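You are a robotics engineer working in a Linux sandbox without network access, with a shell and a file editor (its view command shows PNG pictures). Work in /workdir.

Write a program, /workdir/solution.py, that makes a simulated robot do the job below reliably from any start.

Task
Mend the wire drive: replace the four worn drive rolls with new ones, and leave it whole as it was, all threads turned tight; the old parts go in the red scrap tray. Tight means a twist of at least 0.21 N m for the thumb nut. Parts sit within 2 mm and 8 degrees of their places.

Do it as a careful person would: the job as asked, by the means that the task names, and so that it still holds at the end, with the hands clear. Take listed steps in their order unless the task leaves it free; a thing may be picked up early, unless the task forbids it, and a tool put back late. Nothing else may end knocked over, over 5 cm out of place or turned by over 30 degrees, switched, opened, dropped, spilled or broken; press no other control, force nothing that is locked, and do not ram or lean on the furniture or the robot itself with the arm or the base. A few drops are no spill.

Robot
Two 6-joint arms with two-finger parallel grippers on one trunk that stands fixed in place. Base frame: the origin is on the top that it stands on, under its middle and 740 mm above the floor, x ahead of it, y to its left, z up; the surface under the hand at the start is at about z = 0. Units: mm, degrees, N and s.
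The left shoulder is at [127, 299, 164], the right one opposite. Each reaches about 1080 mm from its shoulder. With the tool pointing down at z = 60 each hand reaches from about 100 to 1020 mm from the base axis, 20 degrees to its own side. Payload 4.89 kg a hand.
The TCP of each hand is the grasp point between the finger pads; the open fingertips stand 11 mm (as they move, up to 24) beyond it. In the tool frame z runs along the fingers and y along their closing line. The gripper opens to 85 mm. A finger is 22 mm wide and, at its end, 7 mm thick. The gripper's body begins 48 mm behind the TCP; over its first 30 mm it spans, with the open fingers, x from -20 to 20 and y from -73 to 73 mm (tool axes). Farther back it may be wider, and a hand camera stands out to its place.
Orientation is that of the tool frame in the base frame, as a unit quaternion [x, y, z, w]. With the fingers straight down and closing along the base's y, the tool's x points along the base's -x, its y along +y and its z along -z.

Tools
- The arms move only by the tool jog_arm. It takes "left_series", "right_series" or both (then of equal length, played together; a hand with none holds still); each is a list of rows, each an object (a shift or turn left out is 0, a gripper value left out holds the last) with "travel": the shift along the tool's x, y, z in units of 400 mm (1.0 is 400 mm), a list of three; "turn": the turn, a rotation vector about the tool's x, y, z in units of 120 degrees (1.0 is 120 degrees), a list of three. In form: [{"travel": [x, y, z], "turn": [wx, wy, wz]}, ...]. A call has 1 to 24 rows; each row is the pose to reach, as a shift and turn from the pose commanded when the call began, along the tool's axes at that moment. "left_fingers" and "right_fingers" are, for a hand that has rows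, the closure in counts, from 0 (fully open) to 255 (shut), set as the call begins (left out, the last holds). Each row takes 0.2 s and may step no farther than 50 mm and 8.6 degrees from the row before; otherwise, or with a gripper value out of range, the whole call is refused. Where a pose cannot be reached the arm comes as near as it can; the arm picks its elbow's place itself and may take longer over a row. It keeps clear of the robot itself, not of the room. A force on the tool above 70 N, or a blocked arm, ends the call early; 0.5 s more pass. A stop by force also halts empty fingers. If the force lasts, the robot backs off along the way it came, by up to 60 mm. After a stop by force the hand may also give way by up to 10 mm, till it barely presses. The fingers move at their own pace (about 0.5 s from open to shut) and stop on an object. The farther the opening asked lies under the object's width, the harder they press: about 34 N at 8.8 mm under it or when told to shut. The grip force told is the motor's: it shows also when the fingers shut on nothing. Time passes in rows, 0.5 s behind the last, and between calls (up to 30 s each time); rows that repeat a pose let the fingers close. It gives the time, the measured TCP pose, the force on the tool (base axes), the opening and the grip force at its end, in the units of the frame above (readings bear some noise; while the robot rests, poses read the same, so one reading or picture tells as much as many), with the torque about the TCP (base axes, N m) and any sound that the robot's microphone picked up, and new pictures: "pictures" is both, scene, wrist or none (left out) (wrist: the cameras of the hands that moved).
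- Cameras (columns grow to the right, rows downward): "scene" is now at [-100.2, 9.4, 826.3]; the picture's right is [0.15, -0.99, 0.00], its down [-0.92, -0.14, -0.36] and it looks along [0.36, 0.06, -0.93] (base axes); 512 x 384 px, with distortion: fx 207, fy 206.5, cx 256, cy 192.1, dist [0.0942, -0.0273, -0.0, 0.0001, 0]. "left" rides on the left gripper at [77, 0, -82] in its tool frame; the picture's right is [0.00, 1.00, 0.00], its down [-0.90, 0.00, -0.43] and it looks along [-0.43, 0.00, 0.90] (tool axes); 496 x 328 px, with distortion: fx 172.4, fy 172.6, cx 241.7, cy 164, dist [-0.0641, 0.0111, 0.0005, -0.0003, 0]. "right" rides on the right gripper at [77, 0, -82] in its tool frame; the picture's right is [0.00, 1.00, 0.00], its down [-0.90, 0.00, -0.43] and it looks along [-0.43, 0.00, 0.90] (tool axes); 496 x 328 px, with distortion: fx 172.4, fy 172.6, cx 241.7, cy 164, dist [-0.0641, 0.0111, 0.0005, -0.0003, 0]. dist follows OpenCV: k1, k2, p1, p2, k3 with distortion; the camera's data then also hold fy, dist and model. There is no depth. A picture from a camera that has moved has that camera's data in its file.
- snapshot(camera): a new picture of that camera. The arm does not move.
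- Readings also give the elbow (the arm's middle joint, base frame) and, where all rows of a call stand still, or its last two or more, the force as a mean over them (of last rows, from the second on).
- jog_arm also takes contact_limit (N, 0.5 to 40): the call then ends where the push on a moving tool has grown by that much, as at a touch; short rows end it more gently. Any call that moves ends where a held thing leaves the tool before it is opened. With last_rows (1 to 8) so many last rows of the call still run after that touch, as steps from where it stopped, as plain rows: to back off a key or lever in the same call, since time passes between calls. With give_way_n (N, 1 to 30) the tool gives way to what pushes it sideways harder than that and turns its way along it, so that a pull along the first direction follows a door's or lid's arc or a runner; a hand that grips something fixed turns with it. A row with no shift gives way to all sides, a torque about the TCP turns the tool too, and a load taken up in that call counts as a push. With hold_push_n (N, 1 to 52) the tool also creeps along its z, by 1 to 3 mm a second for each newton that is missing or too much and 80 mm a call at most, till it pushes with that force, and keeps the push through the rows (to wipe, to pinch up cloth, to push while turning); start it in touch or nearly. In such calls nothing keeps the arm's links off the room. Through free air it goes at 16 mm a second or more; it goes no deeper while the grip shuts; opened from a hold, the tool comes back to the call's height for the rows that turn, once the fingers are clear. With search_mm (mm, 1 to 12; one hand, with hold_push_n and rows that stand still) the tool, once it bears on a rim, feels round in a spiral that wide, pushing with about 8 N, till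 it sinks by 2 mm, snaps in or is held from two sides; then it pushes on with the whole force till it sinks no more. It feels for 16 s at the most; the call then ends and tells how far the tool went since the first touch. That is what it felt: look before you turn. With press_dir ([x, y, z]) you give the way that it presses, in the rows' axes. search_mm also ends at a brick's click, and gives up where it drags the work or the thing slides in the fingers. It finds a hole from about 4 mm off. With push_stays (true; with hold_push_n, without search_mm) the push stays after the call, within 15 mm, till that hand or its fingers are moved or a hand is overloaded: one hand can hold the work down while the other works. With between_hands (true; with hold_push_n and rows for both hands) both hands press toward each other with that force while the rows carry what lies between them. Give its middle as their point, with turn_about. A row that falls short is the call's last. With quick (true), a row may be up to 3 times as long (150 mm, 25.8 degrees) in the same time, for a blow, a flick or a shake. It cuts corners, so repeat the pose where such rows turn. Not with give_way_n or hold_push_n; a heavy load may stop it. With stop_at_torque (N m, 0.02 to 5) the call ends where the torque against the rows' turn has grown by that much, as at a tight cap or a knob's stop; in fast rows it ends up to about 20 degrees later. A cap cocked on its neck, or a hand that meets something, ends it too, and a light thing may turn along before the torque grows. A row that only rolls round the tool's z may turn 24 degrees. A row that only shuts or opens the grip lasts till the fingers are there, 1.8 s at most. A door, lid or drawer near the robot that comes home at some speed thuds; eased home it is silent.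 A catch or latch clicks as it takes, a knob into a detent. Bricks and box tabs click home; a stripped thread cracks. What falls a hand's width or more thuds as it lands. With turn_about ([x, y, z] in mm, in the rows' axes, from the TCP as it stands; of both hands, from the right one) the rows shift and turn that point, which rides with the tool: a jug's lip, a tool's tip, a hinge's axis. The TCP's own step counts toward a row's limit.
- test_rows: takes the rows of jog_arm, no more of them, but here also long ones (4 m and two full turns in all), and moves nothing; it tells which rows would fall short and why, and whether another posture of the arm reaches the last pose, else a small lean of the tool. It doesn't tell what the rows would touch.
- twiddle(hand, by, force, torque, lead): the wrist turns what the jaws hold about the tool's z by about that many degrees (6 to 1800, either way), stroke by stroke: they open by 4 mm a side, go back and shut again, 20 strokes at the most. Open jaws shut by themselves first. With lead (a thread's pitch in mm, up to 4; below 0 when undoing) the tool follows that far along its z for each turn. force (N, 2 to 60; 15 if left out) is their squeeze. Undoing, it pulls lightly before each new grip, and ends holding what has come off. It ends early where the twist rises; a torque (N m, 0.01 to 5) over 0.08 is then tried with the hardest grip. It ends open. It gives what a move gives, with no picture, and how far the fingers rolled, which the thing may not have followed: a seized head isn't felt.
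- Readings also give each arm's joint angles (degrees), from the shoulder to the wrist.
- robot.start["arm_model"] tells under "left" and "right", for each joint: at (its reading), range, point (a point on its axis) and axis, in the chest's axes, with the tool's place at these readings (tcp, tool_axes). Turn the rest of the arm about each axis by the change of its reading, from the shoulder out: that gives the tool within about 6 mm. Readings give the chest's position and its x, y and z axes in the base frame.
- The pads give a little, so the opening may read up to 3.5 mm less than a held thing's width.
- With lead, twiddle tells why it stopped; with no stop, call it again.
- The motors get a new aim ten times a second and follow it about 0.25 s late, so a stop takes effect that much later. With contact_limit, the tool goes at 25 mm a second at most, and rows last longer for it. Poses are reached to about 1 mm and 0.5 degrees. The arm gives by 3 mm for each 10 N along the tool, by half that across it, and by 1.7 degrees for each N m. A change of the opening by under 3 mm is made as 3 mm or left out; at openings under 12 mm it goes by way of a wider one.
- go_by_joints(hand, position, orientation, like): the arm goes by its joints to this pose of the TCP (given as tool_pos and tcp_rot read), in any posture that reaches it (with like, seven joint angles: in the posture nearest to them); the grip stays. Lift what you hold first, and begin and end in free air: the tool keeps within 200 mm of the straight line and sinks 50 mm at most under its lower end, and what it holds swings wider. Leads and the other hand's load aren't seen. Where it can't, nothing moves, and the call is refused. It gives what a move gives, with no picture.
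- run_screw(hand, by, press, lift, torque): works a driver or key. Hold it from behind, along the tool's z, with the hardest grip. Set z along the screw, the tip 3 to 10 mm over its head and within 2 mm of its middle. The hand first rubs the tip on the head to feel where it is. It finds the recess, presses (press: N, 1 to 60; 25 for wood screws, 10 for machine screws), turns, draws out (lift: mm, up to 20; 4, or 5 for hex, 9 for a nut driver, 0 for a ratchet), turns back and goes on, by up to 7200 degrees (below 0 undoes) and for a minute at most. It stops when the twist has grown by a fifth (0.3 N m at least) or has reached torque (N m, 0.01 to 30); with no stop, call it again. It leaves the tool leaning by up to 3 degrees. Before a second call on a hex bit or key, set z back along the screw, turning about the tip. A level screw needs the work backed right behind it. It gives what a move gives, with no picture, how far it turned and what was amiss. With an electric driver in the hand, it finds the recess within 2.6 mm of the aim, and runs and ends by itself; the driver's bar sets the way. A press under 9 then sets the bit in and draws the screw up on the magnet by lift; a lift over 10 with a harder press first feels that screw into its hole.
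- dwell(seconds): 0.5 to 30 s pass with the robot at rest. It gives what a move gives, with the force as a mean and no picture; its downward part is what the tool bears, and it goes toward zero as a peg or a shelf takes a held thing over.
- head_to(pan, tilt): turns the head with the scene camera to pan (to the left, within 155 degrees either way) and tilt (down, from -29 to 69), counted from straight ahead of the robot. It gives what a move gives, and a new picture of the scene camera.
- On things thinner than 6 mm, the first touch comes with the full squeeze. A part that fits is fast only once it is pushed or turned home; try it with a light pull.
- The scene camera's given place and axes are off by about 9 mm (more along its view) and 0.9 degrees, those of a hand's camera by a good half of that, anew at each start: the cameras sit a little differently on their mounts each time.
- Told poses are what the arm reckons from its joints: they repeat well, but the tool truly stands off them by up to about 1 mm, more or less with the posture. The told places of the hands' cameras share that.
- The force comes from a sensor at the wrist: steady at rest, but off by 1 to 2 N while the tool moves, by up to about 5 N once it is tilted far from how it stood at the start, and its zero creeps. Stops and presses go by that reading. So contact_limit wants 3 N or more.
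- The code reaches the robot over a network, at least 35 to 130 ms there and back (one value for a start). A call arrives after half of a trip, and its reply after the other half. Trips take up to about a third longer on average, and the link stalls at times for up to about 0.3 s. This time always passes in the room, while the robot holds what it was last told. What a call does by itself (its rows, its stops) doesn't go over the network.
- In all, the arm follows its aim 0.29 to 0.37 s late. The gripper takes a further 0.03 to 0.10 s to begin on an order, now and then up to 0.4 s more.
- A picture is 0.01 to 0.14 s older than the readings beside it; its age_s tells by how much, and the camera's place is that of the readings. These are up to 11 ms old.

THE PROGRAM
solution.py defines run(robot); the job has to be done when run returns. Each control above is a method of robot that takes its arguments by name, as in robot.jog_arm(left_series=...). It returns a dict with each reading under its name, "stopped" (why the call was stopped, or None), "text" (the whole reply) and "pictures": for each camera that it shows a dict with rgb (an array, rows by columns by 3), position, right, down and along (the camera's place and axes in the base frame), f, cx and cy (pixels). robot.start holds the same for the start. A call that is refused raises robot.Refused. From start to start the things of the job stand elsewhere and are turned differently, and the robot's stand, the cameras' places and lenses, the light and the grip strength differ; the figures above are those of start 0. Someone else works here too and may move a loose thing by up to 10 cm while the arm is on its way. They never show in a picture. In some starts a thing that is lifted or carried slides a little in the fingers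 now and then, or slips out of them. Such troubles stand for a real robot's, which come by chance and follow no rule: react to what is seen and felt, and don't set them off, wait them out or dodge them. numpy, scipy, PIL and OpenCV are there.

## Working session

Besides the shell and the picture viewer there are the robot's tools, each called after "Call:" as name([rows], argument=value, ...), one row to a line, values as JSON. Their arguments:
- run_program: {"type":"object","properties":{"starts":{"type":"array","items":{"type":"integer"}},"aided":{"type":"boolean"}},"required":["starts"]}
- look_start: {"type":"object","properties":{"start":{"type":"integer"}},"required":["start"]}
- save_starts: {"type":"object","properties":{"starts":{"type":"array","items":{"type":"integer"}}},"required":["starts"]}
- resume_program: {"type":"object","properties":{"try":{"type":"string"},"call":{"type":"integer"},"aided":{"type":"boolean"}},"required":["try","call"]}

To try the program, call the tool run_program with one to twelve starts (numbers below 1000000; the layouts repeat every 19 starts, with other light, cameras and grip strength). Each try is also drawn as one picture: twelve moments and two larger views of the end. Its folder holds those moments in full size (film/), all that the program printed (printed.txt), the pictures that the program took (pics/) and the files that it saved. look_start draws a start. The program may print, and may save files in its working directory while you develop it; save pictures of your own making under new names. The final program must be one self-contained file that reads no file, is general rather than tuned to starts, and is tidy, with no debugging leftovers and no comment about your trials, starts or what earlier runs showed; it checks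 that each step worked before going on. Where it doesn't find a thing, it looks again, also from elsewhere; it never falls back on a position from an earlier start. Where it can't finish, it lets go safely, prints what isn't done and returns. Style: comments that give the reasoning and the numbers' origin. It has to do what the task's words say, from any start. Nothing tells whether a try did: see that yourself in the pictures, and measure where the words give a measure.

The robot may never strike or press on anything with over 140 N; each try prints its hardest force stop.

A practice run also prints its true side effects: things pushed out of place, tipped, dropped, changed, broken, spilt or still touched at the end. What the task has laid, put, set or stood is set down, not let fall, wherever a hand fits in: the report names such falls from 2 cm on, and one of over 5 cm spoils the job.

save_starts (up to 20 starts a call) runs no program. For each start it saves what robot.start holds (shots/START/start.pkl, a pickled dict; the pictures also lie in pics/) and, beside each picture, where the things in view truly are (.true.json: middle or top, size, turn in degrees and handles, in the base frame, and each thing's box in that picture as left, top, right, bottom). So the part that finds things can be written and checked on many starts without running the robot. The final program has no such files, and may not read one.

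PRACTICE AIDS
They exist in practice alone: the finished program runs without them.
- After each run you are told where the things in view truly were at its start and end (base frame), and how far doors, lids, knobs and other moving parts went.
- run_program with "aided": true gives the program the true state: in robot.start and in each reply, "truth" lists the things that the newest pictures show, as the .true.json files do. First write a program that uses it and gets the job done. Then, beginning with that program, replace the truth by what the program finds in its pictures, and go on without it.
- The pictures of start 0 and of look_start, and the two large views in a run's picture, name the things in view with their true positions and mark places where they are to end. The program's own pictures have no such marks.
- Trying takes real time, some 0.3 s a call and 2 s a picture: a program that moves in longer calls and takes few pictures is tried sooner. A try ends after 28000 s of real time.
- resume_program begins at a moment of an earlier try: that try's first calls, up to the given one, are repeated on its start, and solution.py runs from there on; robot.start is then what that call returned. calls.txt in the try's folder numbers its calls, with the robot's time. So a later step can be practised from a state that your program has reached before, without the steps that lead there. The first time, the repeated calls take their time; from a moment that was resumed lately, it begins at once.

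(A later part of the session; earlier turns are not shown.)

View /workdir/v/a.png

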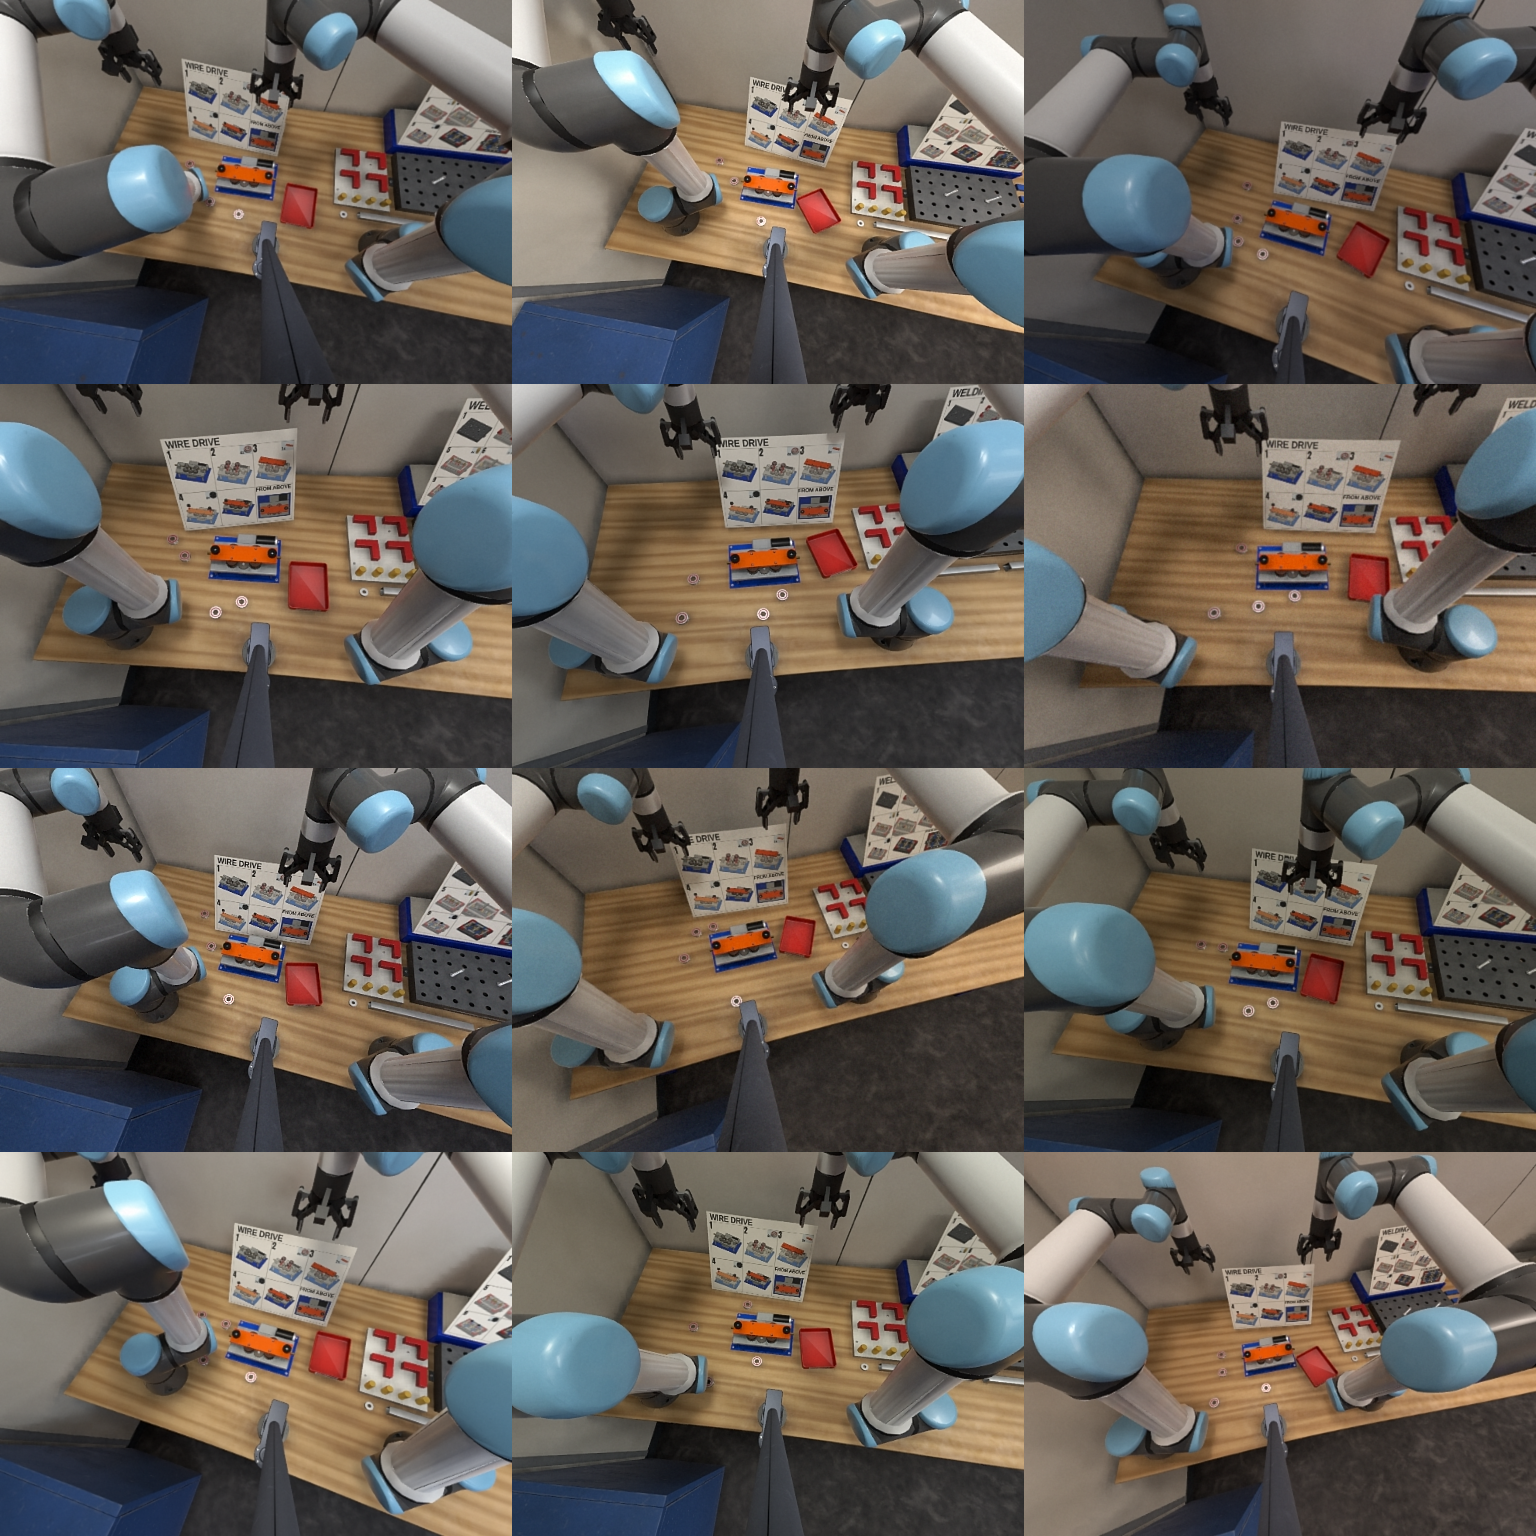

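```bash
cd /workdir; mkdir -p dev; cat > dev/base.py <<'E'
import numpy as np, pickle
from scipy.spatial.transform import Rotation as Rot
np.set_printoptions(precision=2, suppress=True, linewidth=160)
DOWN = np.diag([-1., 1., -1.])
def down(yaw=0., pitch=0., roll=0.):
    return Rot.from_euler('z', yaw, degrees=True).as_matrix() @ Rot.from_euler('y', -pitch, degrees=True).as_matrix() @ Rot.from_euler('x', roll, degrees=True).as_matrix() @ DOWN
LOG=[]
class Arm:
    def __init__(s, robot, side):
        s.robot, s.side = robot, side
        s.take(robot.start); s.p, s.R = s.mp.copy(), s.mR.copy()
    def take(s, r):
        s.r = r
        s.mp = np.array(r[s.side+'_tool_pos'], float); s.mR = Rot.from_quat(r[s.side+'_tcp_rot']).as_matrix()
        s.F = np.array(r[s.side+'_ft_force']); s.T=np.array(r[s.side+'_ft_torque']); s.w = r[s.side+'_grip_width']; s.q=r[s.side+'_joint angles']
    def sync(s): s.p, s.R = s.mp.copy(), s.mR.copy()
    def show(s, tag=''):
        ex=[l for l in s.r['text'].split('\n') if not l.startswith(('left_','right_','chest','head pan','time'))]
        print(tag, s.side, 't',s.r['time'],'cmd', s.p, 'meas', s.mp, 'dR', np.degrees(Rot.from_matrix(s.mR@s.R.T).as_rotvec()), 'F', s.F,'T',np.round(s.T,3).tolist(), 'w', s.w, s.r[s.side+'_grasp_force'], 'stop', s.r['stopped'], ex)
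    def rows(s, poses):
        return [dict(travel=(s.R.T@(p-s.p)/400).tolist(), turn=(np.degrees(Rot.from_matrix(s.R.T@R).as_rotvec())/120).tolist()) for p, R in poses]
    def play(s, poses, fingers=None, **kw):
        a = {s.side+'_series': s.rows(poses)}
        if fingers is not None: a[s.side+'_fingers'] = fingers
        r = s.robot.jog_arm(**a, **kw); s.take(r)
        if r['stopped']: s.sync()
        else: s.p, s.R = poses[-1]
        return r
    def move(s, p=None, R=None, step=40., turn=8., fingers=None, hold=0, **kw):
        p = s.p if p is None else np.array(p, float); R = s.R if R is None else R
        rv = Rot.from_matrix(s.R.T@R).as_rotvec()
        n = int(max(1, np.ceil(np.linalg.norm(p-s.p)/step), np.ceil(np.degrees(np.linalg.norm(rv))/turn)))
        poses = [(s.p+(p-s.p)*k/n, s.R@Rot.from_rotvec(rv*k/n).as_matrix()) for k in range(1, n+1)]
        poses += [poses[-1]]*hold
        for i in range(0, len(poses), 24):
            r = s.play(poses[i:i+24], fingers, **kw)
            if r['stopped']: break
        return r
    def snap(s, tag=''):
        r = s.robot.snapshot(camera=s.side)
        pic = r['pictures'][s.side]
        LOG.append(dict(tag=tag, side=s.side, pic=pic, mp=s.mp.copy(), mR=s.mR.copy(), w=s.w, truth=r.get('truth')))
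        pickle.dump(LOG, open('log.pkl','wb'))
        return pic
E
cat > dev/e1.py <<'E'
def run(robot):
    a = Arm(robot,'right'); l=Arm(robot,'left')
    l.move([400,560,400]); l.show()
    def cam_at(c, R):
        return np.array(c)-R@np.array([77,0,-82.])
    a.move([300,45,330]); a.show()
    R=down(-5,35)
    a.move(cam_at([270,225,290],R),R); a.show(); a.snap('leaf')
    for (x,z) in [(385,290),(325,185)]:
        for y in [80,215,350]:
            a.move(cam_at([x+(y-215)*0.087,y,z],R),R); a.show(); a.snap('leaf')
    a.move([300,120,260],down()); a.show(); a.snap()
    a.move([300,120,150],down()); a.show(); a.snap()
    a.move([250,28,140],down()); a.show(); a.snap()
    a.move([200,120,140],down(0,40)); a.show(); 
    a.move([190,120,60],down(0,50)); a.show(); a.snap()
    a.move([190,120,160],down(0,40)); a.show(); 
    a.move([250,60,150],down(90)); a.show(); a.snap()
    a.move([250,180,150],down(0)); a.show()
    a.move([250,180,150],down(-90)); a.show(); a.snap()
    a.move([141,250,150],down(0)); a.show(); a.snap()
    a.move([141,250,50],down(0)); a.show(); a.snap()
    a.move([141,250,200],down(0)); a.show()
    print(a.r['text'])
E
cat dev/base.py dev/e1.py > solution.py
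```

```text
(no output)
```

Call:
run_program(starts=[0], aided=true)

```text
start 0: the program ran to its end; ended at 37 s after 36 calls; force stops 0; side effects: none; picture: runs/002_start0/film.png
truly, at the start (base frame, mm): new drive roll middle [197.0, 342.0, 6.0], turned -4.0 degrees; new drive roll middle [107.0, 124.0, 6.0], turned -97.0 degrees; new drive roll middle [297.0, 377.0, 6.0], turned -66.0 degrees; new drive roll middle [141.0, 250.0, 6.0], turned -27.0 degrees; keeper plate middle [250.0, 120.0, 91.0], turned -90.0 degrees; thumb nut middle [250.0, 212.0, 104.0], turned -90.0 degrees; thumb nut middle [250.0, 28.0, 104.0], turned -90.0 degrees; worn drive roll middle [229.0, 158.0, 80.0], turned -90.0 degrees; worn drive roll middle [229.0, 82.0, 80.0], turned -90.0 degrees; worn drive roll middle [270.0, 158.0, 80.0], turned -90.0 degrees; worn drive roll middle [270.0, 82.0, 80.0], turned -90.0 degrees; red scrap tray top [183.0, -111.0, 4.0], turned -93.0 degrees; leaflet middle [516.0, 205.0, 133.0], turned -95.0 degrees; red scrap tray middle [183.0, -111.0, 15.0], turned -93.0 degrees
truly, at the end (base frame, mm): new drive roll middle [197.0, 342.0, 6.0], turned -4.0 degrees; new drive roll middle [107.0, 124.0, 6.0], turned -97.0 degrees; new drive roll middle [297.0, 377.0, 6.0], turned -66.0 degrees; new drive roll middle [141.0, 250.0, 6.0], turned -27.0 degrees; keeper plate middle [250.0, 120.0, 91.0], turned -90.0 degrees; thumb nut middle [250.0, 212.0, 104.0], turned -90.0 degrees; thumb nut middle [250.0, 28.0, 104.0], turned -90.0 degrees; worn drive roll middle [229.0, 158.0, 80.0], turned -90.0 degrees; worn drive roll middle [229.0, 82.0, 80.0], turned -90.0 degrees; worn drive roll middle [270.0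, 158.0, 80.0], turned -90.0 degrees; worn drive roll middle [270.0, 82.0, 80.0], turned -90.0 degrees; red scrap tray top [183.0, -111.0, 4.0], turned -93.0 degrees; leaflet middle [516.0, 205.0, 133.0], turned -95.0 degrees
can: row 3 (row 3: the arm would meet the other arm; short by 10.0 mm and 1.0 degrees)', "right joints allow a turn about the tool's z of: [100.0, -240.0]"]
 right t 26.6 cmd [250.  60. 150.] meas [270.3  60.2 201.4] dR [0.24 7.7  0.08] F [0.  0.6 0.3] T [-0.08, 0.0, 0.06] w 85.3 0.1 stop None ["right joints allow a turn about the tool's z of: [210.0, -130.0]"]
 right t 29.7 cmd [250. 180. 150.] meas [270.2 179.9 201. ] dR [-0.11  7.57 -0.23] F [-0.7 -0.8  0.9] T [0.12, -0.11, 0.02] w 85.3 0.0 stop None ["right joints allow a turn about the tool's z of: [120.0, -230.0]"]
 right t 32.8 cmd [250. 180. 150.] meas [270.4 179.9 200.7] dR [-0.08  7.87 -0.08] F [-0.5 -0.5  0.4] T [0.08, -0.07, 0.01] w 85.3 0.1 stop None ["right joints allow a turn about the tool's z of: [30.0, -320.0]"]
 right t 34.7 cmd [141. 250. 150.] meas [222.1 211.3 207.2] dR [ -3.43   7.46 -49.71] F [ 0.2 -0.8  0. ] T [0.1, 0.02, 0.01] w 85.3 0.1 stop None ['right hand out of reach, approached as far as the arm can: row 6 (row 6: the arm would meet the other arm; short by 7.0 mm and 5.0 degrees)', "right joints allow a turn about the tool's z of: [40.0, 0.0]"]
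 right t 35.6 cmd [141. 250.  50.] meas [222.1 211.1 206.1] dR [ -3.43   7.46 -49.86] F [0.1 0.  0.5] T [0.01, 0.02, 0.03] w 85.3 0.0 stop None ['right hand out of reach, approached as far as the arm can: row 1 (row 1: the arm would meet the other arm; short by 32.0 mm and 0.0 degrees)', "right joints allow a turn about the tool's z of: [40.0, 0.0]"]
 right t 37.2 cmd [141. 250. 200.] meas [242.3 210.8 355.3] dR [ -3.43   7.34 -49.86] F [-0.9  0.1  0.1] T [-0.01, -0.12, 0.02] w 85.3 0.0 stop None ["right joints allow a turn about the tool's z of: [60.0, -280.0]"]
time: 37.2
left_tool_pos: [399.4, 559.8, 400.2]
left_tcp_rot: [0.001, 1.0, 0.0, 0.0]
left_ft_force: [0.3, -0.1, 0.1]
left_ft_torque: [0.04, 0.01, -0.02]
left_grip_width: 85.3
left_grasp_force: 0.1
left_joint angles: [-43.8, -19.6, 0.0, 98.1, 78.5, 90.0, -43.8]
left_elbow: [-38.0, 315.9, 564.1]
right_tool_pos: [242.3, 210.8, 355.3]
right_tcp_rot: [0.421, 0.904, -0.029, -0.062]
right_ft_force: [-0.9, 0.1, 0.1]
right_ft_torque: [-0.01, -0.12, 0.02]
right_grip_width: 85.3
right_grasp_force: 0.0
right_joint angles: [59.5, 22.7, 0.0, 60.6, 79.3, 83.2, 109.2]
right_elbow: [137.0, -275.0, 556.1]
right joints allow a turn about the tool's z of: [60.0, -280.0]
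chest position: [0.1, 0.0, 163.9]
chest axes: [[1.0, 0.0, 0.0], [0.0, 1.0, 0.0], [0.0, 0.0, 1.0]]
head pan, tilt: [8.9, 68.7]
```

```bash
cd /workdir; ls runs/002_start0 runs/002_start0/*/; cut -c1-420 runs/002_start0/printed.txt | head -20; head -c 1500 runs/002_start0/calls.txt
```

```text
runs/002_start0:
calls.txt
film
film.png
log.pkl
pics
printed.txt
solution.py

runs/002_start0/film/:
00_0s.png
01_6s.png
02_6s.png
03_11s.png
04_17s.png
05_17s.png
06_22s.png
07_22s.png
08_30s.png
09_35s.png
10_35s.png
11_37s.png

runs/002_start0/pics/:
000_left.json
000_left.png
000_right.json
000_right.png
000_scene.json
000_scene.png
004_right.json
004_right.png
007_right.json
007_right.png
009_right.json
009_right.png
011_right.json
011_right.png
014_right.json
014_right.png
016_right.json
016_right.png
018_right.json
018_right.png
021_right.json
021_right.png
023_right.json
023_right.png
025_right.json
025_right.png
029_right.json
029_right.png
032_right.json
032_right.png
036_right.json
036_right.png
038_right.json
038_right.png
041_right.json
041_right.png
 left t 1.4 cmd [400. 560. 400.] meas [399.9 559.7 400.1] dR [-0.11  0.   -0.  ] F [-0.3  0.   0. ] T [0.01, -0.07, -0.02] w 85.3 0.1 stop None ["left joints allow a turn about the tool's z of: [130.0, -210.0]"]
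 right t 2.7 cmd [300.  45. 330.] meas [300.   45.3 329.7] dR [ 0.   -0.23  0.  ] F [-0.1 -0.1 -0.5] T [0.02, 0.01, 0.04] w 85.3 0.0 stop None ["right joints allow a turn about the tool's z of: [120.0, -220.0]"]
 right t 4.3 cmd [379.69 215.4  266.99] meas [379.5 215.2 267.3] dR [-0.12  0.06 -0.33] F [ 0.  -0.6 -2. ] T [0.03, -0.17, 0.02] w 85.3 0.0 stop None ["right joints allow a turn about the tool's z of: [110.0, -230.0]"]
 right t 6.0 cmd [482.94  70.4  266.99] meas [482.6  70.6 267.2] dR [ 0.2  -0.07 -0.22] F [-0.5  1.  -1.8] T [-0.14, -0.18, -0.12] w 85.3 0.1 stop None ["right joints allow a turn about the tool's z of: [120.0, -220.0]"]
 right t 7.6 cmd [494.69 205.4  266.99] meas [494.5 205.7 267.2] dR [-0.09  0.06 -0.44] F [-0.1 -0.6 -1.7] T [0.05, -0.12, 0.01] w 85.3 0.1 stop None ["right joints allow a turn about the tool's z of: [120.0, -230.0]"]
 right t 9.1 cmd [506.43 340.4  266.99] meas [506.2 340.5 266.8] dR [-0.13 -0.09 -0.33] F [ 0.2  0.  -2.1] T [-0.03, -0.14, -0.03] w 85.3 0.0 stop None ["right joints allow a turn about the tool's z of: [110.0, -230.0]"]
 right t 11.4 cmd [422.94  70.4  161.99] meas [422.6  69.6 161.9] dR [ 0.28 -0.1  -0.08] F [-0.4  0.8 -1.9] T [-0.13, -0.19, -0.09] w 85.3 0.1 stop None ["right joints allow a turn about the tool's z of: [120.0, -220.0]"]
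 right t 12.9 cmd [434.69 205.4  161.99] meas [434.7 205.4 161.9] dR [-0.13 -0.09 -0.33] F [-0.4  0.  -1.2] T [-0.02, -0.14, -0.04] w 85.3 0.1 stop None ["right joints allow a turn about the tool's z of: [110.0, -230.0]"]
 right t 14.4 cmd [446.43 340.4  161.99] meas [446.1 339.8 161.4] dR [-0.2   0.06 -0.47] F [-0.1 -0.3 -1.7] T [0.0, -0.15, -0.02] w 85.3 0.1 stop None ["right joints allow a turn about the tool's z of: [110.0, -230.0]"]
 right t 16.8 cmd [300. 120. 260.] meas [299.7 119.8 259.2] dR [ 0.23 -0.34 -0.11] F [ 0.4  0.3 -0.1] T [-0.03, 0.08, 0.02] w 85.3 0.0 stop None ["right joints allow a turn about the tool's z of: [120.0, -220.0]"]
 right t 18.1 cmd [300. 120. 150.] meas [300.3 120.3 149.8] dR [-0.11 -0.11 -0.11] F [-0.7 -0.2  0.5] T [0.04, -0.09, 0.03] w 85.3 0.1 stop None ["right joints allow a turn about the tool's z of: [120.0, -220.0]"]
 right t 19.4 cmd [250.  28. 140.] meas [249.7  27.6 139.9] dR [ 0.23 -0.23 -0.11] F [-0.3  0.4  0.2] T [-0.06, -0.05, 0.01] w 85.3 0.1 stop None ["right joints allow a turn about the tool's z of: [120.0, -220.0]"]
 right t 21.1 cmd [200. 120. 140.] meas [199.3 119.9 139.2] dR [ 0.04  0.01 -0.11] F [ 0.5  0.6 -1.8] T [-0.07, -0.1, -0.09] w 85.3 0.0 stop None ["right joints allow a turn about the tool's z of: [100.0, -240.0]"]
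 right t 21.9 cmd [190. 120.  60.] meas [198.8 119.6 129.7] dR [-0.21  8.78 -0.1 ] F [ 0.3  0.4 -1.3] T [-0.06, -0.07, -0.06] w 85.3 0.1 stop None ["right hand out of reach, approached as far as the arm can: row 1 (row 1: the arm would meet the robot's body; short by 17.0 mm and 2.0 degrees)", "right joints allow a turn about the tool's z of: [100.0, -240.0]"]
 right t 23.3 cmd [190. 120. 160.] meas [212.2 120.  218.6] dR [0.07 7.48 0.15] F [-0.4  0.2 -1.7] T [-0.02, -0.16, -0.04] w 85.3 0.1 stop None ['right hand out of reach, approached as far as the arm can: row 3 (row 3: the arm would meet the other arm; short by 10.0 mm and 1.0 degrees)', "right joints allow a turn about the tool's z of: [100.0, -240.0]"]
 right t 26.6 cmd [250.  60. 150.] meas [270.3  60.2 201.4] dR [0.24 7.7  0.08] F [0.  0.6 0.3] T [-0.08, 0.0, 0.06] w 85.3 0.1 stop None ["right joints allow a turn about the tool's z of: [210.0, -130.0]"]
 right t 29.7 cmd [250. 180. 150.] meas [270.2 179.9 201. ] dR [-0.11  7.57 -0.23] F [-0.7 -0.8  0.9] T [0.12, -0.11, 0.02] w 85.3 0.0 stop None ["right joints allow a turn about the tool's z of: [120.0, -230.0]"]
 right t 32.8 cmd [250. 180. 150.] meas [270.4 179.9 200.7] dR [-0.08  7.87 -0.08] F [-0.5 -0.5  0.4] T [0.08, -0.07, 0.01] w 85.3 0.1 stop None ["right joints allow a turn about the tool's z of: [30.0, -320.0]"]
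 right t 34.7 cmd [141. 250. 150.] meas [222.1 211.3 207.2] dR [ -3.43   7.46 -49.71] F [ 0.2 -0.8  0. ] T [0.1, 0.02, 0.01] w 85.3 0.1 stop None ['right hand out of reach, approached as far as the arm can: row 6 (row 6: the arm would meet the other arm; short by 7.0 mm and 5.0 degrees)', "right joints allow a turn about the tool's z of: [40.0, 0.0]"]
 right t 35.6 cmd [141. 250.  50.] meas [222.1 211.1 206.1] dR [ -3.43   7.46 -49.86] F [0.1 0.  0.5] T [0.01, 0.02, 0.03] w 85.3 0.0 stop None ['right hand out of reach, approached as far as the arm can: row 1 (row 1: the arm would meet the other arm; short by 32.0 mm and 0.0 degrees)', "right joints allow a turn about the tool's z of: [40.0, 0.0]"]
1 1.4 s jog_arm
2 2.7 s jog_arm
3 4.3 s jog_arm
4 4.4 s snapshot
5 6.0 s jog_arm
6 6.1 s snapshot
7 7.6 s jog_arm
8 7.6 s snapshot
9 9.1 s jog_arm
10 9.2 s snapshot
11 11.4 s jog_arm
12 11.5 s snapshot
13 12.9 s jog_arm
14 13.0 s snapshot
15 14.4 s jog_arm
16 14.5 s snapshot
17 16.8 s jog_arm
18 16.8 s snapshot
19 18.1 s jog_arm
20 18.1 s snapshot
21 19.4 s jog_arm
22 19.4 s snapshot
23 21.1 s jog_arm
24 21.9 s jog_arm
25 22.0 s snapshot
26 23.3 s jog_arm
27 26.6 s jog_arm
28 26.7 s snapshot
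29 29.7 s jog_arm
30 32.8 s jog_arm
31 32.9 s snapshot
32 34.7 s jog_arm
33 34.8 s snapshot
34 35.6 s jog_arm
35 35.7 s snapshot
36 37.2 s jog_arm
```

View /workdir/runs/002_start0/film.png

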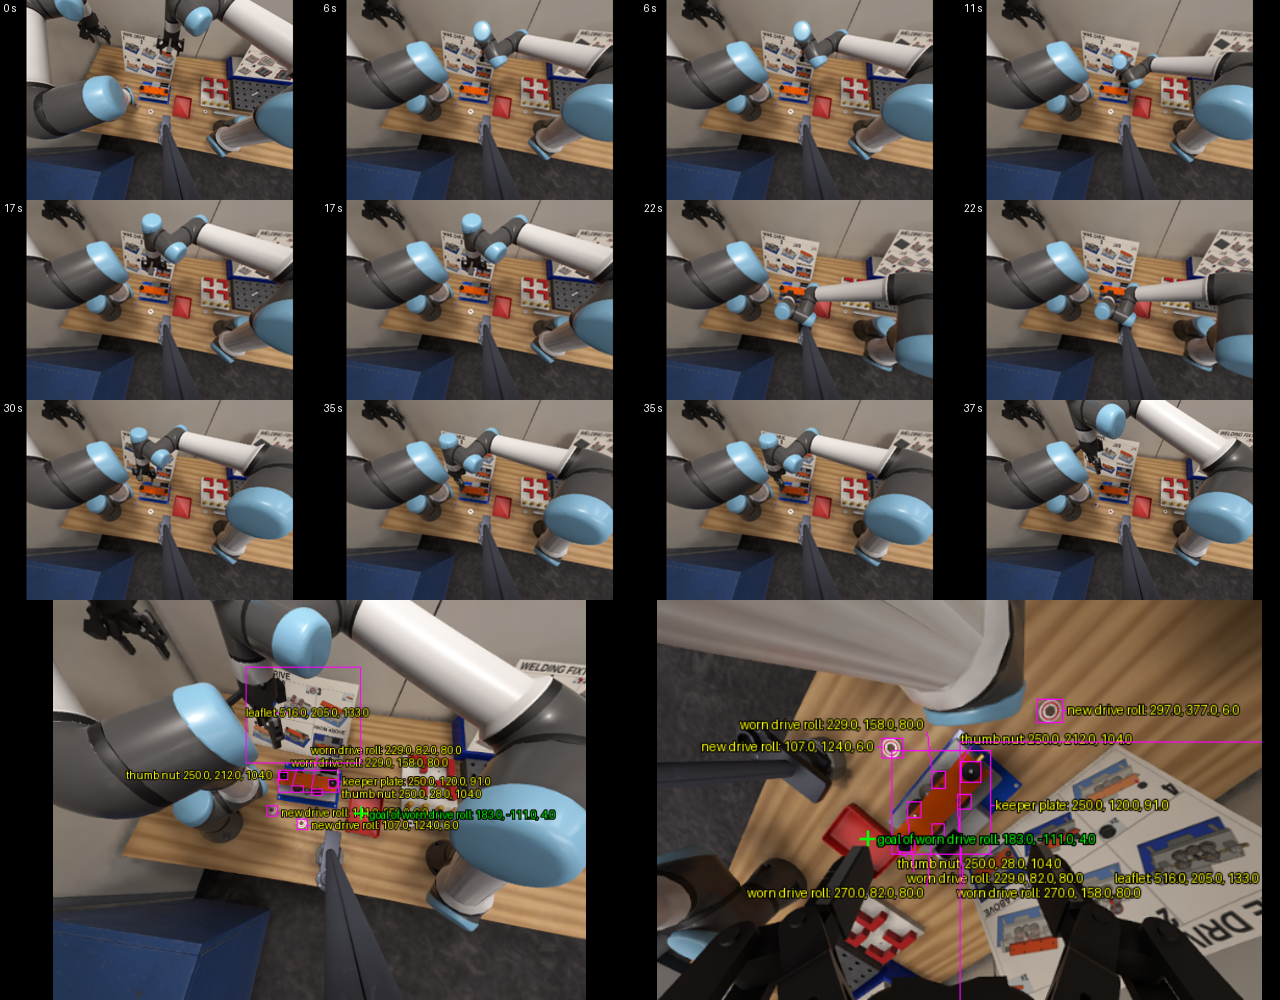

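```bash
cd /workdir; cat > dev/mont.py <<'E'
import sys,glob,numpy as np
from PIL import Image, ImageDraw
def mont(files,cols,scale,rot,out,crop=None):
    ims=[]
    for f in files:
        im=Image.open(f).convert('RGB')
        if crop: im=im.crop(crop)
        if rot: im=im.rotate(180)
        im=im.resize((int(im.width*scale),int(im.height*scale)),Image.LANCZOS)
        ImageDraw.Draw(im).text((3,3),f.split('/')[-1],fill=(0,255,0))
        ims.append(im)
    w=max(i.width for i in ims);h=max(i.height for i in ims)
    M=Image.new('RGB',(w*cols,h*((len(ims)+cols-1)//cols)))
    for k,i in enumerate(ims): M.paste(i,(k%cols*w,k//cols*h))
    M.save(out)
if __name__=='__main__':
    d,cols,scale,rot=sys.argv[1],int(sys.argv[2]),float(sys.argv[3]),int(sys.argv[4])
    crop=None; a=sys.argv[5:]
    if a and ',' in a[0]: crop=tuple(map(int,a[0].split(','))); a=a[1:]
    files=[f for n in a for f in sorted(glob.glob(f'{d}/pics/{n.zfill(3) if n.isdigit() else n}*.png'))]
    mont(files,cols,scale,rot,'v/a.png',crop)
E
python3 dev/mont.py runs/002_start0 2 2 1 4 7 9 11 14 16 18 21
```

```text
(no output)
```

View /workdir/v/a.png

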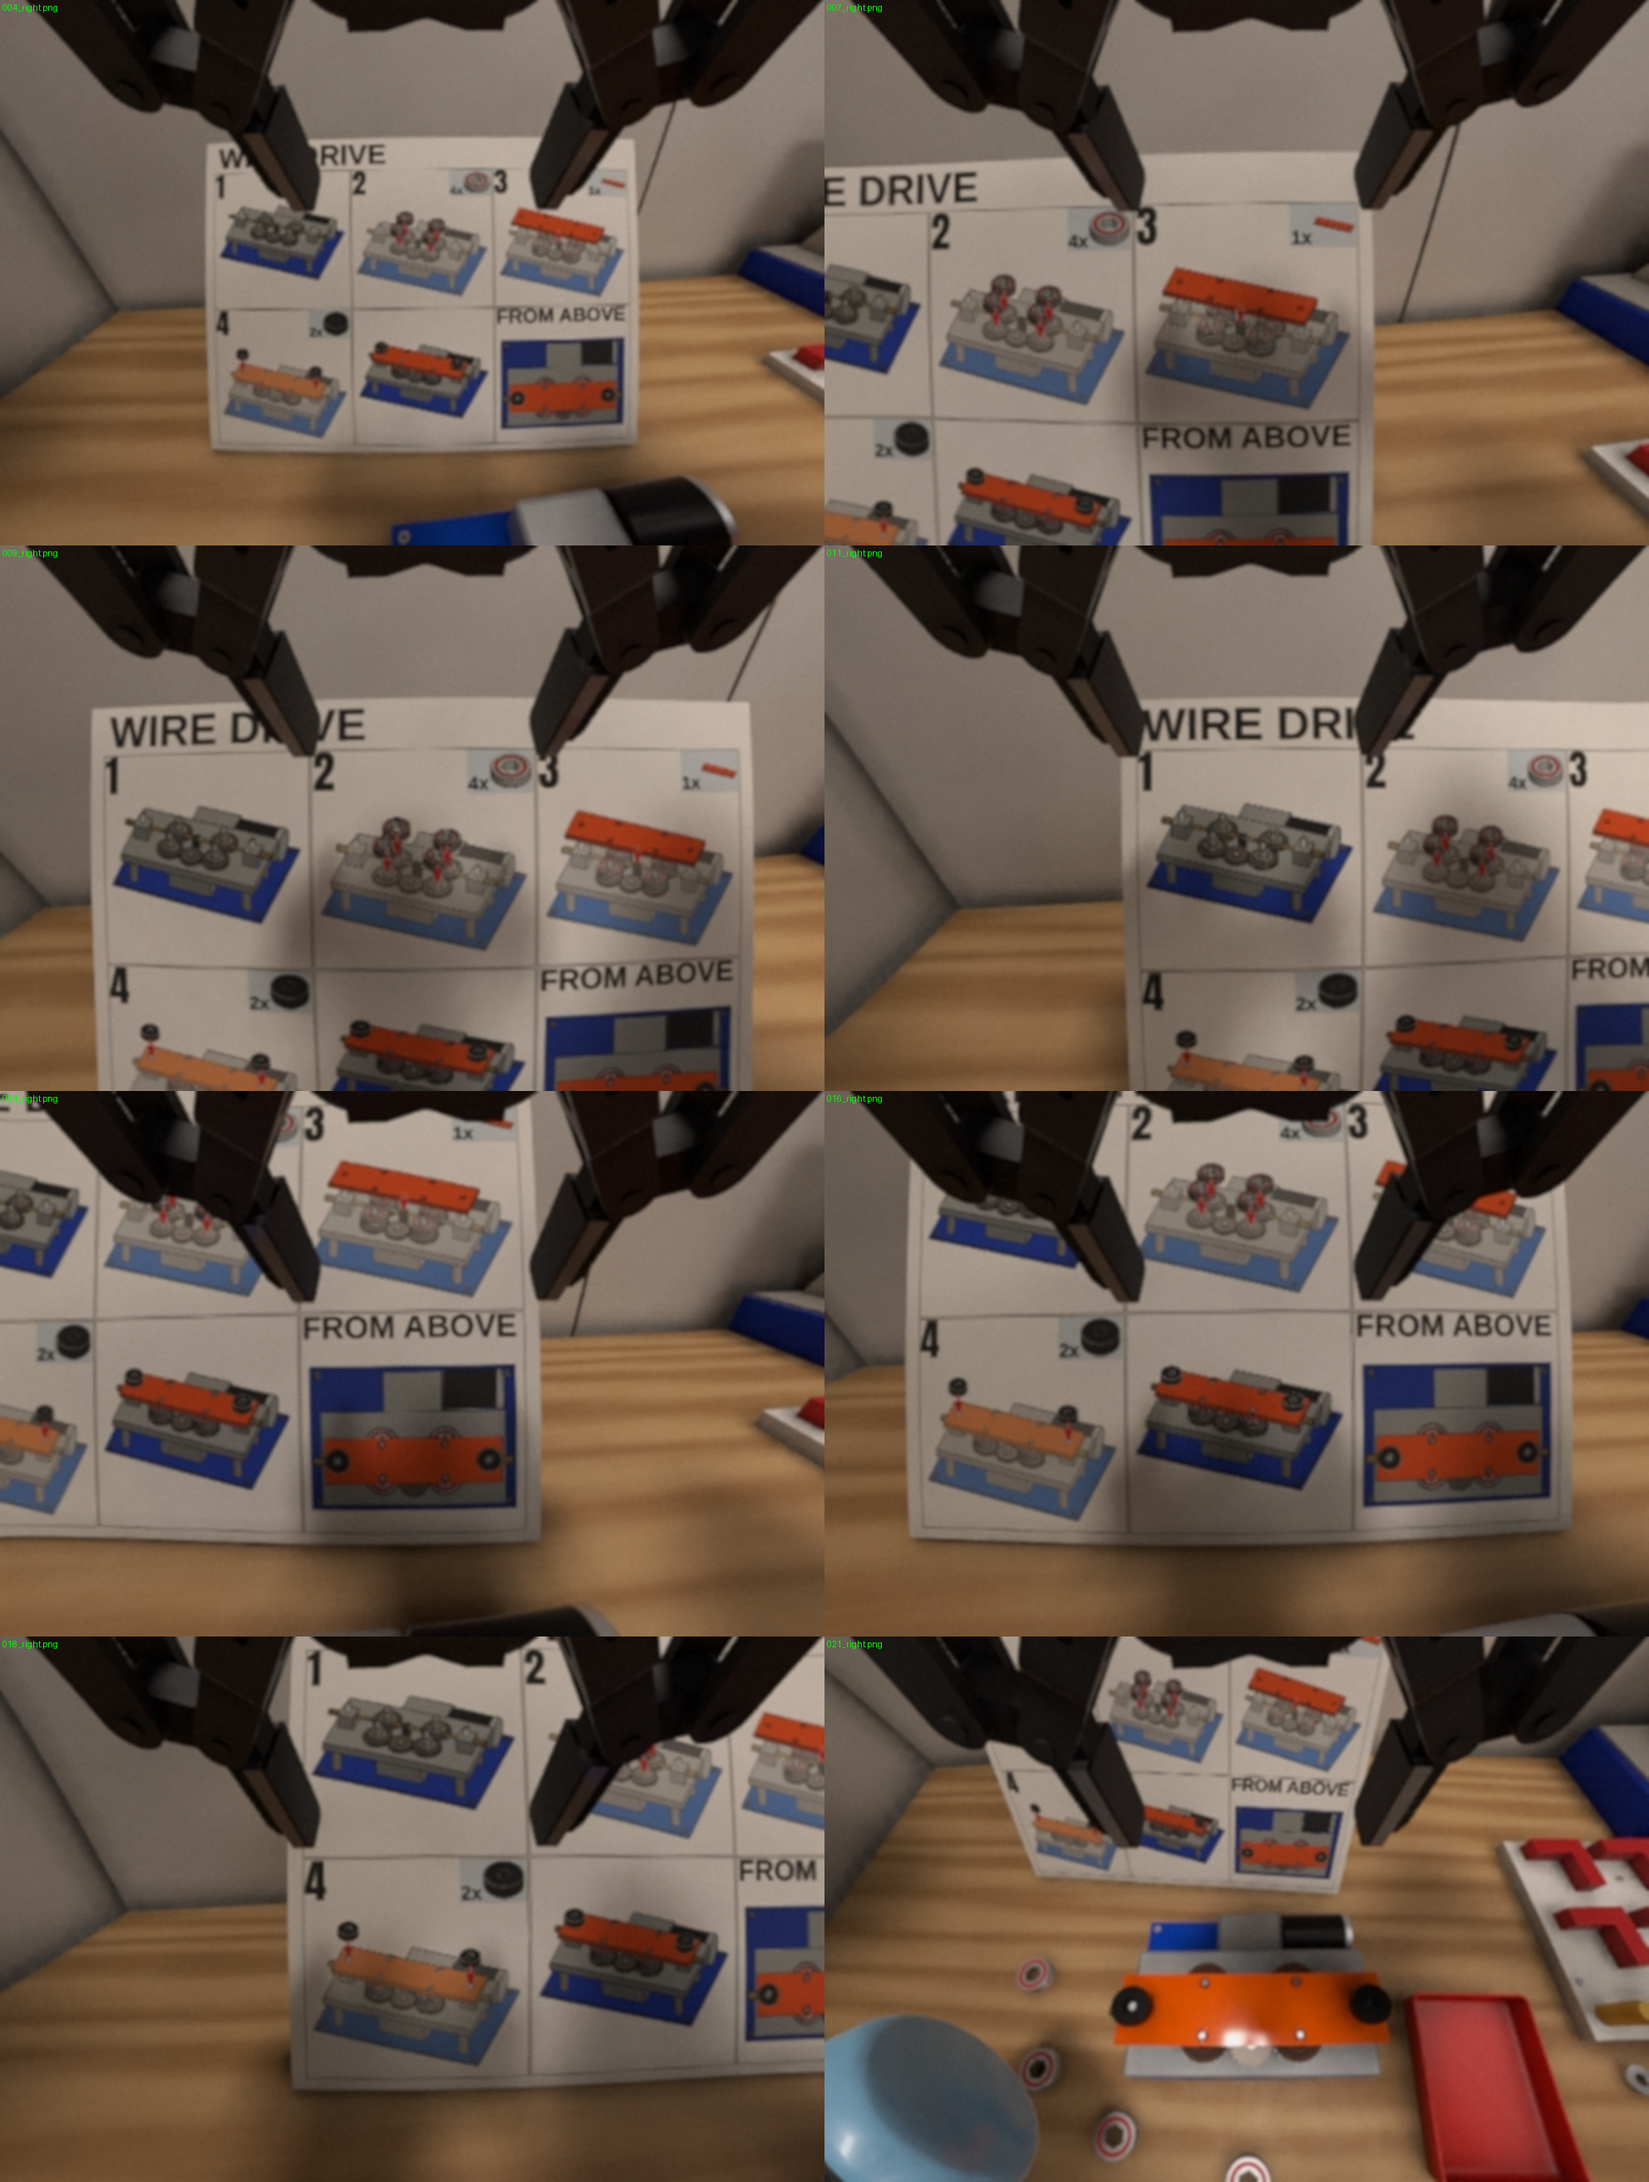

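```bash
cd /workdir; python3 dev/mont.py runs/002_start0 2 1.6 1 23 25 29 32
```

```text
(no output)
```

View /workdir/v/a.png

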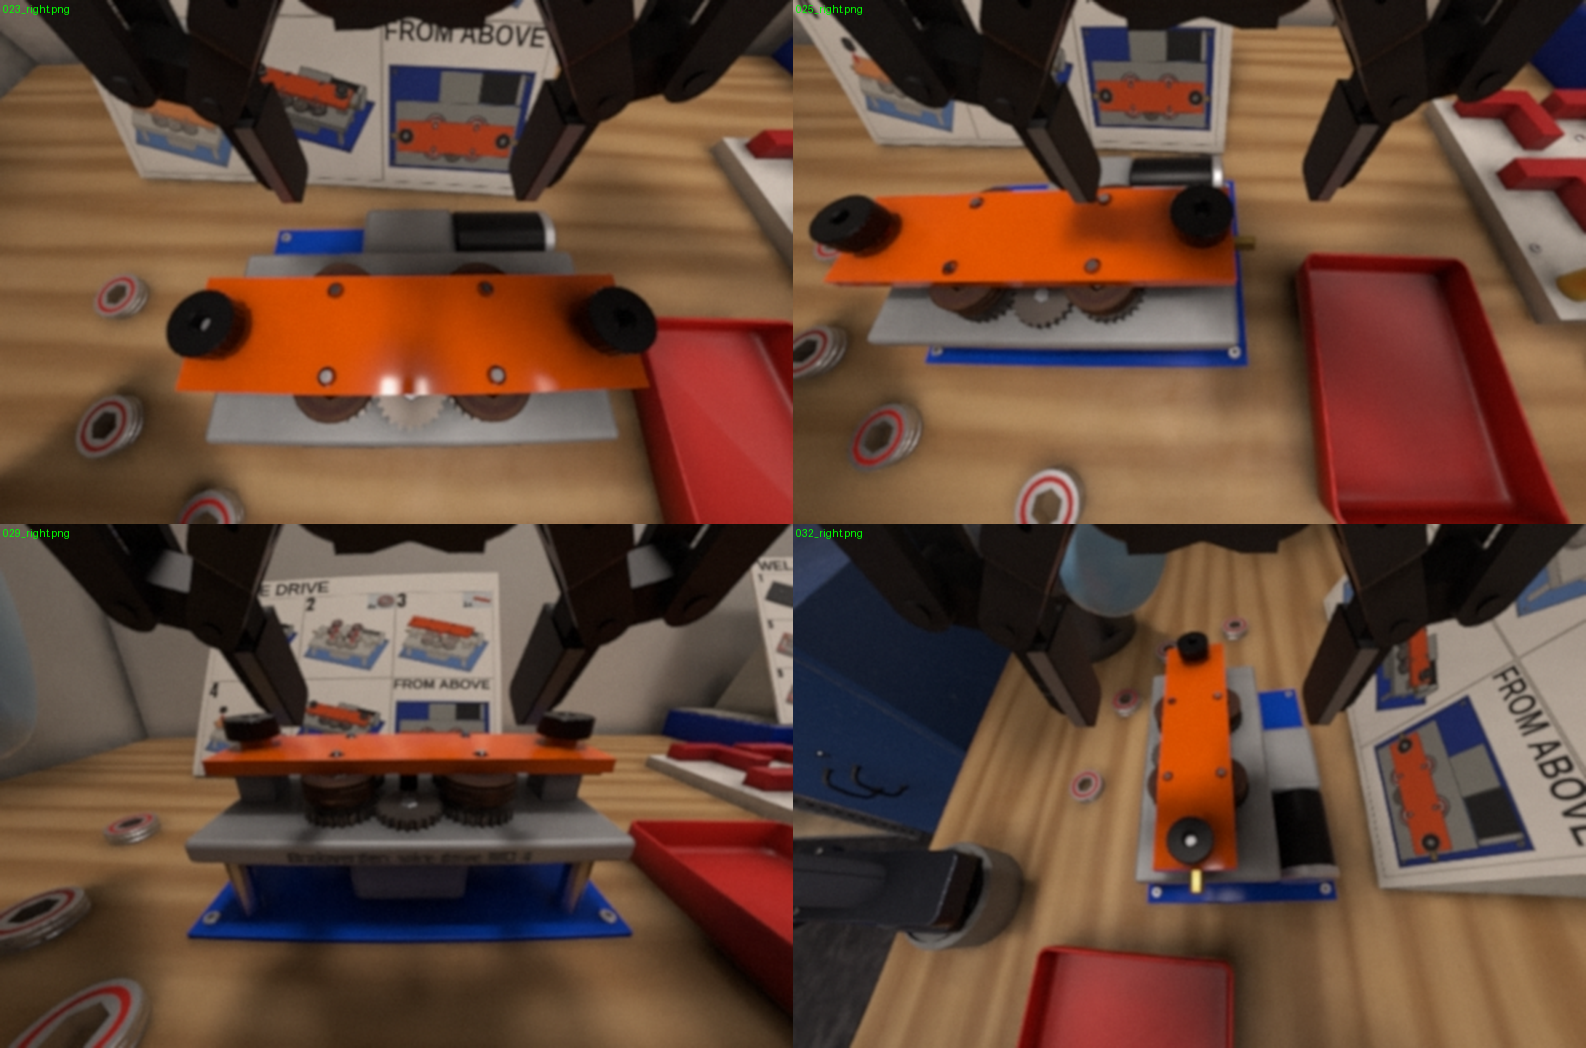

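```bash
cd /workdir; python3 -c "
import pickle,numpy as np
from scipy.spatial.transform import Rotation as Rot
np.set_printoptions(precision=3,suppress=True,linewidth=200)
for s in range(0,19,2):
    d=pickle.load(open(f'shots/{s}/start.pkl','rb'))
    for h in ['left','right']:
        p=d['pictures'][h]; R=Rot.from_quat(d[h+'_tcp_rot']).as_matrix()
        print(s,h,R.T@(p['position']-d[h+'_tool_pos']),R.T@p['along'],p['f'],p['fy'],p['cx'],p['cy'],p['dist'],d['arm_model'][h]['point'][0], p['rgb'].mean((0,1)))
"
cat > dev/e2.py <<'E'
def cyl(side,phi,d,z):
    sg = 1 if side=='left' else -1
    a=np.radians(phi)
    return np.array([60+d*np.cos(a)+134*np.sin(a), sg*(420+d*np.sin(a)-134*np.cos(a)), z])
def park(a):
    sg = 1 if a.side=='left' else -1
    v=np.array([a.p[0]-60, sg*a.p[1]-420]); d0=np.sqrt(v@v-134**2); phi0=np.degrees(np.arctan2(v[1],v[0])+np.arctan2(134,d0))
    a.move([*a.p[:2],480])
    n=24
    poses=[(cyl(a.side,phi0+(-90-phi0)*t**1.5,d0+(110-d0)*t,480+(690-480)*t),down(-sg*90*t)) for t in np.linspace(0,1,n+1)[1:]]
    a.play(poses); a.show('park'); print(a.q)
def cnt(w): return int(round(255*(1-w/85.)))
def run(robot):
    a = Arm(robot,'right'); l=Arm(robot,'left')
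    park(l)
    robot.head_to(pan=70,tilt=0); robot.head_to(pan=-70,tilt=0);robot.head_to(pan=150,tilt=30); robot.head_to(pan=10,tilt=65)
    a.move([300,0,330]); a.move([370,-60,60]); 
    for c in [0,60,90,120,150,180]:
        a.move([370,-60,35],fingers=c,hold=3); a.show('open %d'%c)
        a.move([370,-60,0],step=2,contact_limit=4); a.show('touch')
        a.move(hold=1); a.show('  still')
        a.move([370,-60,35]); a.show('  up'); a.sync()
    a.move([370,-60,200],down());
    for y,put in [(28,[370,-60]),(212,[370,0])]:
        a.move([250,y,160],down(),fingers=cnt(45)); a.show('over'); a.sync()
        a.move([250,y,124]); a.show('at')
        r=robot.twiddle(hand='right',by=-1800,force=20,lead=-1.25,torque=0.6); a.take(r); a.show('twiddle'); a.sync()
        a.snap('nut')
        return
E
cat dev/base.py dev/e2.py > solution.py
```

```text
0 left [ 76.801   0.346 -80.7  ] [-0.43  -0.     0.903] 172.4 172.6 241.7 164.0 [-0.064  0.011  0.001 -0.     0.   ] [60.0, 420.0, 0.0] [110.396  92.423  76.483]
0 right [ 77.    0.1 -81.2] [-0.431 -0.001  0.902] 172.4 172.6 241.7 164.0 [-0.064  0.011  0.001 -0.     0.   ] [60.0, -420.0, 0.0] [113.959  88.672  73.014]
2 left [ 76.638   0.5   -81.153] [-0.431 -0.001  0.902] 172.4 172.6 241.7 164.0 [-0.064  0.011  0.001 -0.     0.   ] [60.0, 420.0, 0.0] [99.361 79.876 65.158]
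2 right [ 76.937  -0.2   -81.754] [-0.43  -0.     0.903] 172.4 172.6 241.7 164.0 [-0.064  0.011  0.001 -0.     0.   ] [60.0, -420.0, 0.0] [116.552  93.293  79.384]
4 left [ 77.1   0.1 -81.2] [-0.429 -0.     0.903] 172.4 172.6 241.7 164.0 [-0.064  0.011  0.001 -0.     0.   ] [60.0, 420.0, 0.0] [85.441 71.715 59.552]
4 right [ 77.001  -0.346 -81.4  ] [-0.429 -0.001  0.904] 172.4 172.6 241.7 164.0 [-0.064  0.011  0.001 -0.     0.   ] [60.0, -420.0, 0.0] [114.237  95.323  81.645]
6 left [ 76.6    -0.238 -80.801] [-0.431 -0.001  0.902] 172.4 172.6 241.7 164.0 [-0.064  0.011  0.001 -0.     0.   ] [60.0, 420.0, 0.0] [100.37   84.069  70.576]
6 right [ 77.4   0.3 -81.2] [-0.431  0.001  0.902] 172.4 172.6 241.7 164.0 [-0.064  0.011  0.001 -0.     0.   ] [60.0, -420.0, 0.0] [99.45  84.426 74.244]
8 left [ 77.   -0.5 -80.7] [-0.431  0.001  0.902] 172.4 172.6 241.7 164.0 [-0.064  0.011  0.001 -0.     0.   ] [60.0, 420.0, 0.0] [102.684  89.114  72.475]
8 right [ 76.863   0.054 -81.246] [-0.432 -0.     0.902] 172.4 172.6 241.7 164.0 [-0.064  0.011  0.001 -0.     0.   ] [60.0, -420.0, 0.0] [104.001  88.936  73.877]
10 left [ 76.524  -0.309 -80.794] [-0.431  0.     0.902] 172.4 172.6 241.7 164.0 [-0.064  0.011  0.001 -0.     0.   ] [60.0, 420.0, 0.0] [107.198  89.089  71.007]
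10 right [ 76.8   0.3 -81.3] [-0.432  0.001  0.902] 172.4 172.6 241.7 164.0 [-0.064  0.011  0.001 -0.     0.   ] [60.0, -420.0, 0.0] [117.093  92.674  73.96 ]
12 left [ 77.201  -0.246 -80.7  ] [-0.43   0.     0.903] 172.4 172.6 241.7 164.0 [-0.064  0.011  0.001 -0.     0.   ] [60.0, 420.0, 0.0] [112.864  97.133  83.043]
12 right [ 76.8   0.  -81.4] [-0.43   0.     0.903] 172.4 172.6 241.7 164.0 [-0.064  0.011  0.001 -0.     0.   ] [60.0, -420.0, 0.0] [131.748 103.572  85.276]
14 left [ 77.199   0.492 -81.001] [-0.431 -0.001  0.903] 172.4 172.6 241.7 164.0 [-0.064  0.011  0.001 -0.     0.   ] [60.0, 420.0, 0.0] [91.6   82.828 71.823]
14 right [ 77.1   0.  -81.2] [-0.43  -0.001  0.903] 172.4 172.6 241.7 164.0 [-0.064  0.011  0.001 -0.     0.   ] [60.0, -420.0, 0.0] [122.012 105.861  93.762]
16 left [ 76.8  -0.1 -81.2] [-0.43   0.     0.903] 172.4 172.6 241.7 164.0 [-0.064  0.011  0.001 -0.     0.   ] [60.0, 420.0, 0.0] [102.836  87.981  73.416]
16 right [ 76.7  -0.1 -81.4] [-0.431  0.002  0.902] 172.4 172.6 241.7 164.0 [-0.064  0.011  0.001 -0.     0.   ] [60.0, -420.0, 0.0] [110.058  99.701  87.37 ]
18 left [ 76.7  -0.4 -81.1] [-0.43   0.     0.903] 172.4 172.6 241.7 164.0 [-0.064  0.011  0.001 -0.     0.   ] [60.0, 420.0, 0.0] [126.64  111.135  98.04 ]
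18 right [ 76.892   0.366 -81.338] [-0.431  0.001  0.903] 172.4 172.6 241.7 164.0 [-0.064  0.011  0.001 -0.     0.   ] [60.0, -420.0, 0.0] [119.014 105.836  97.163]
```

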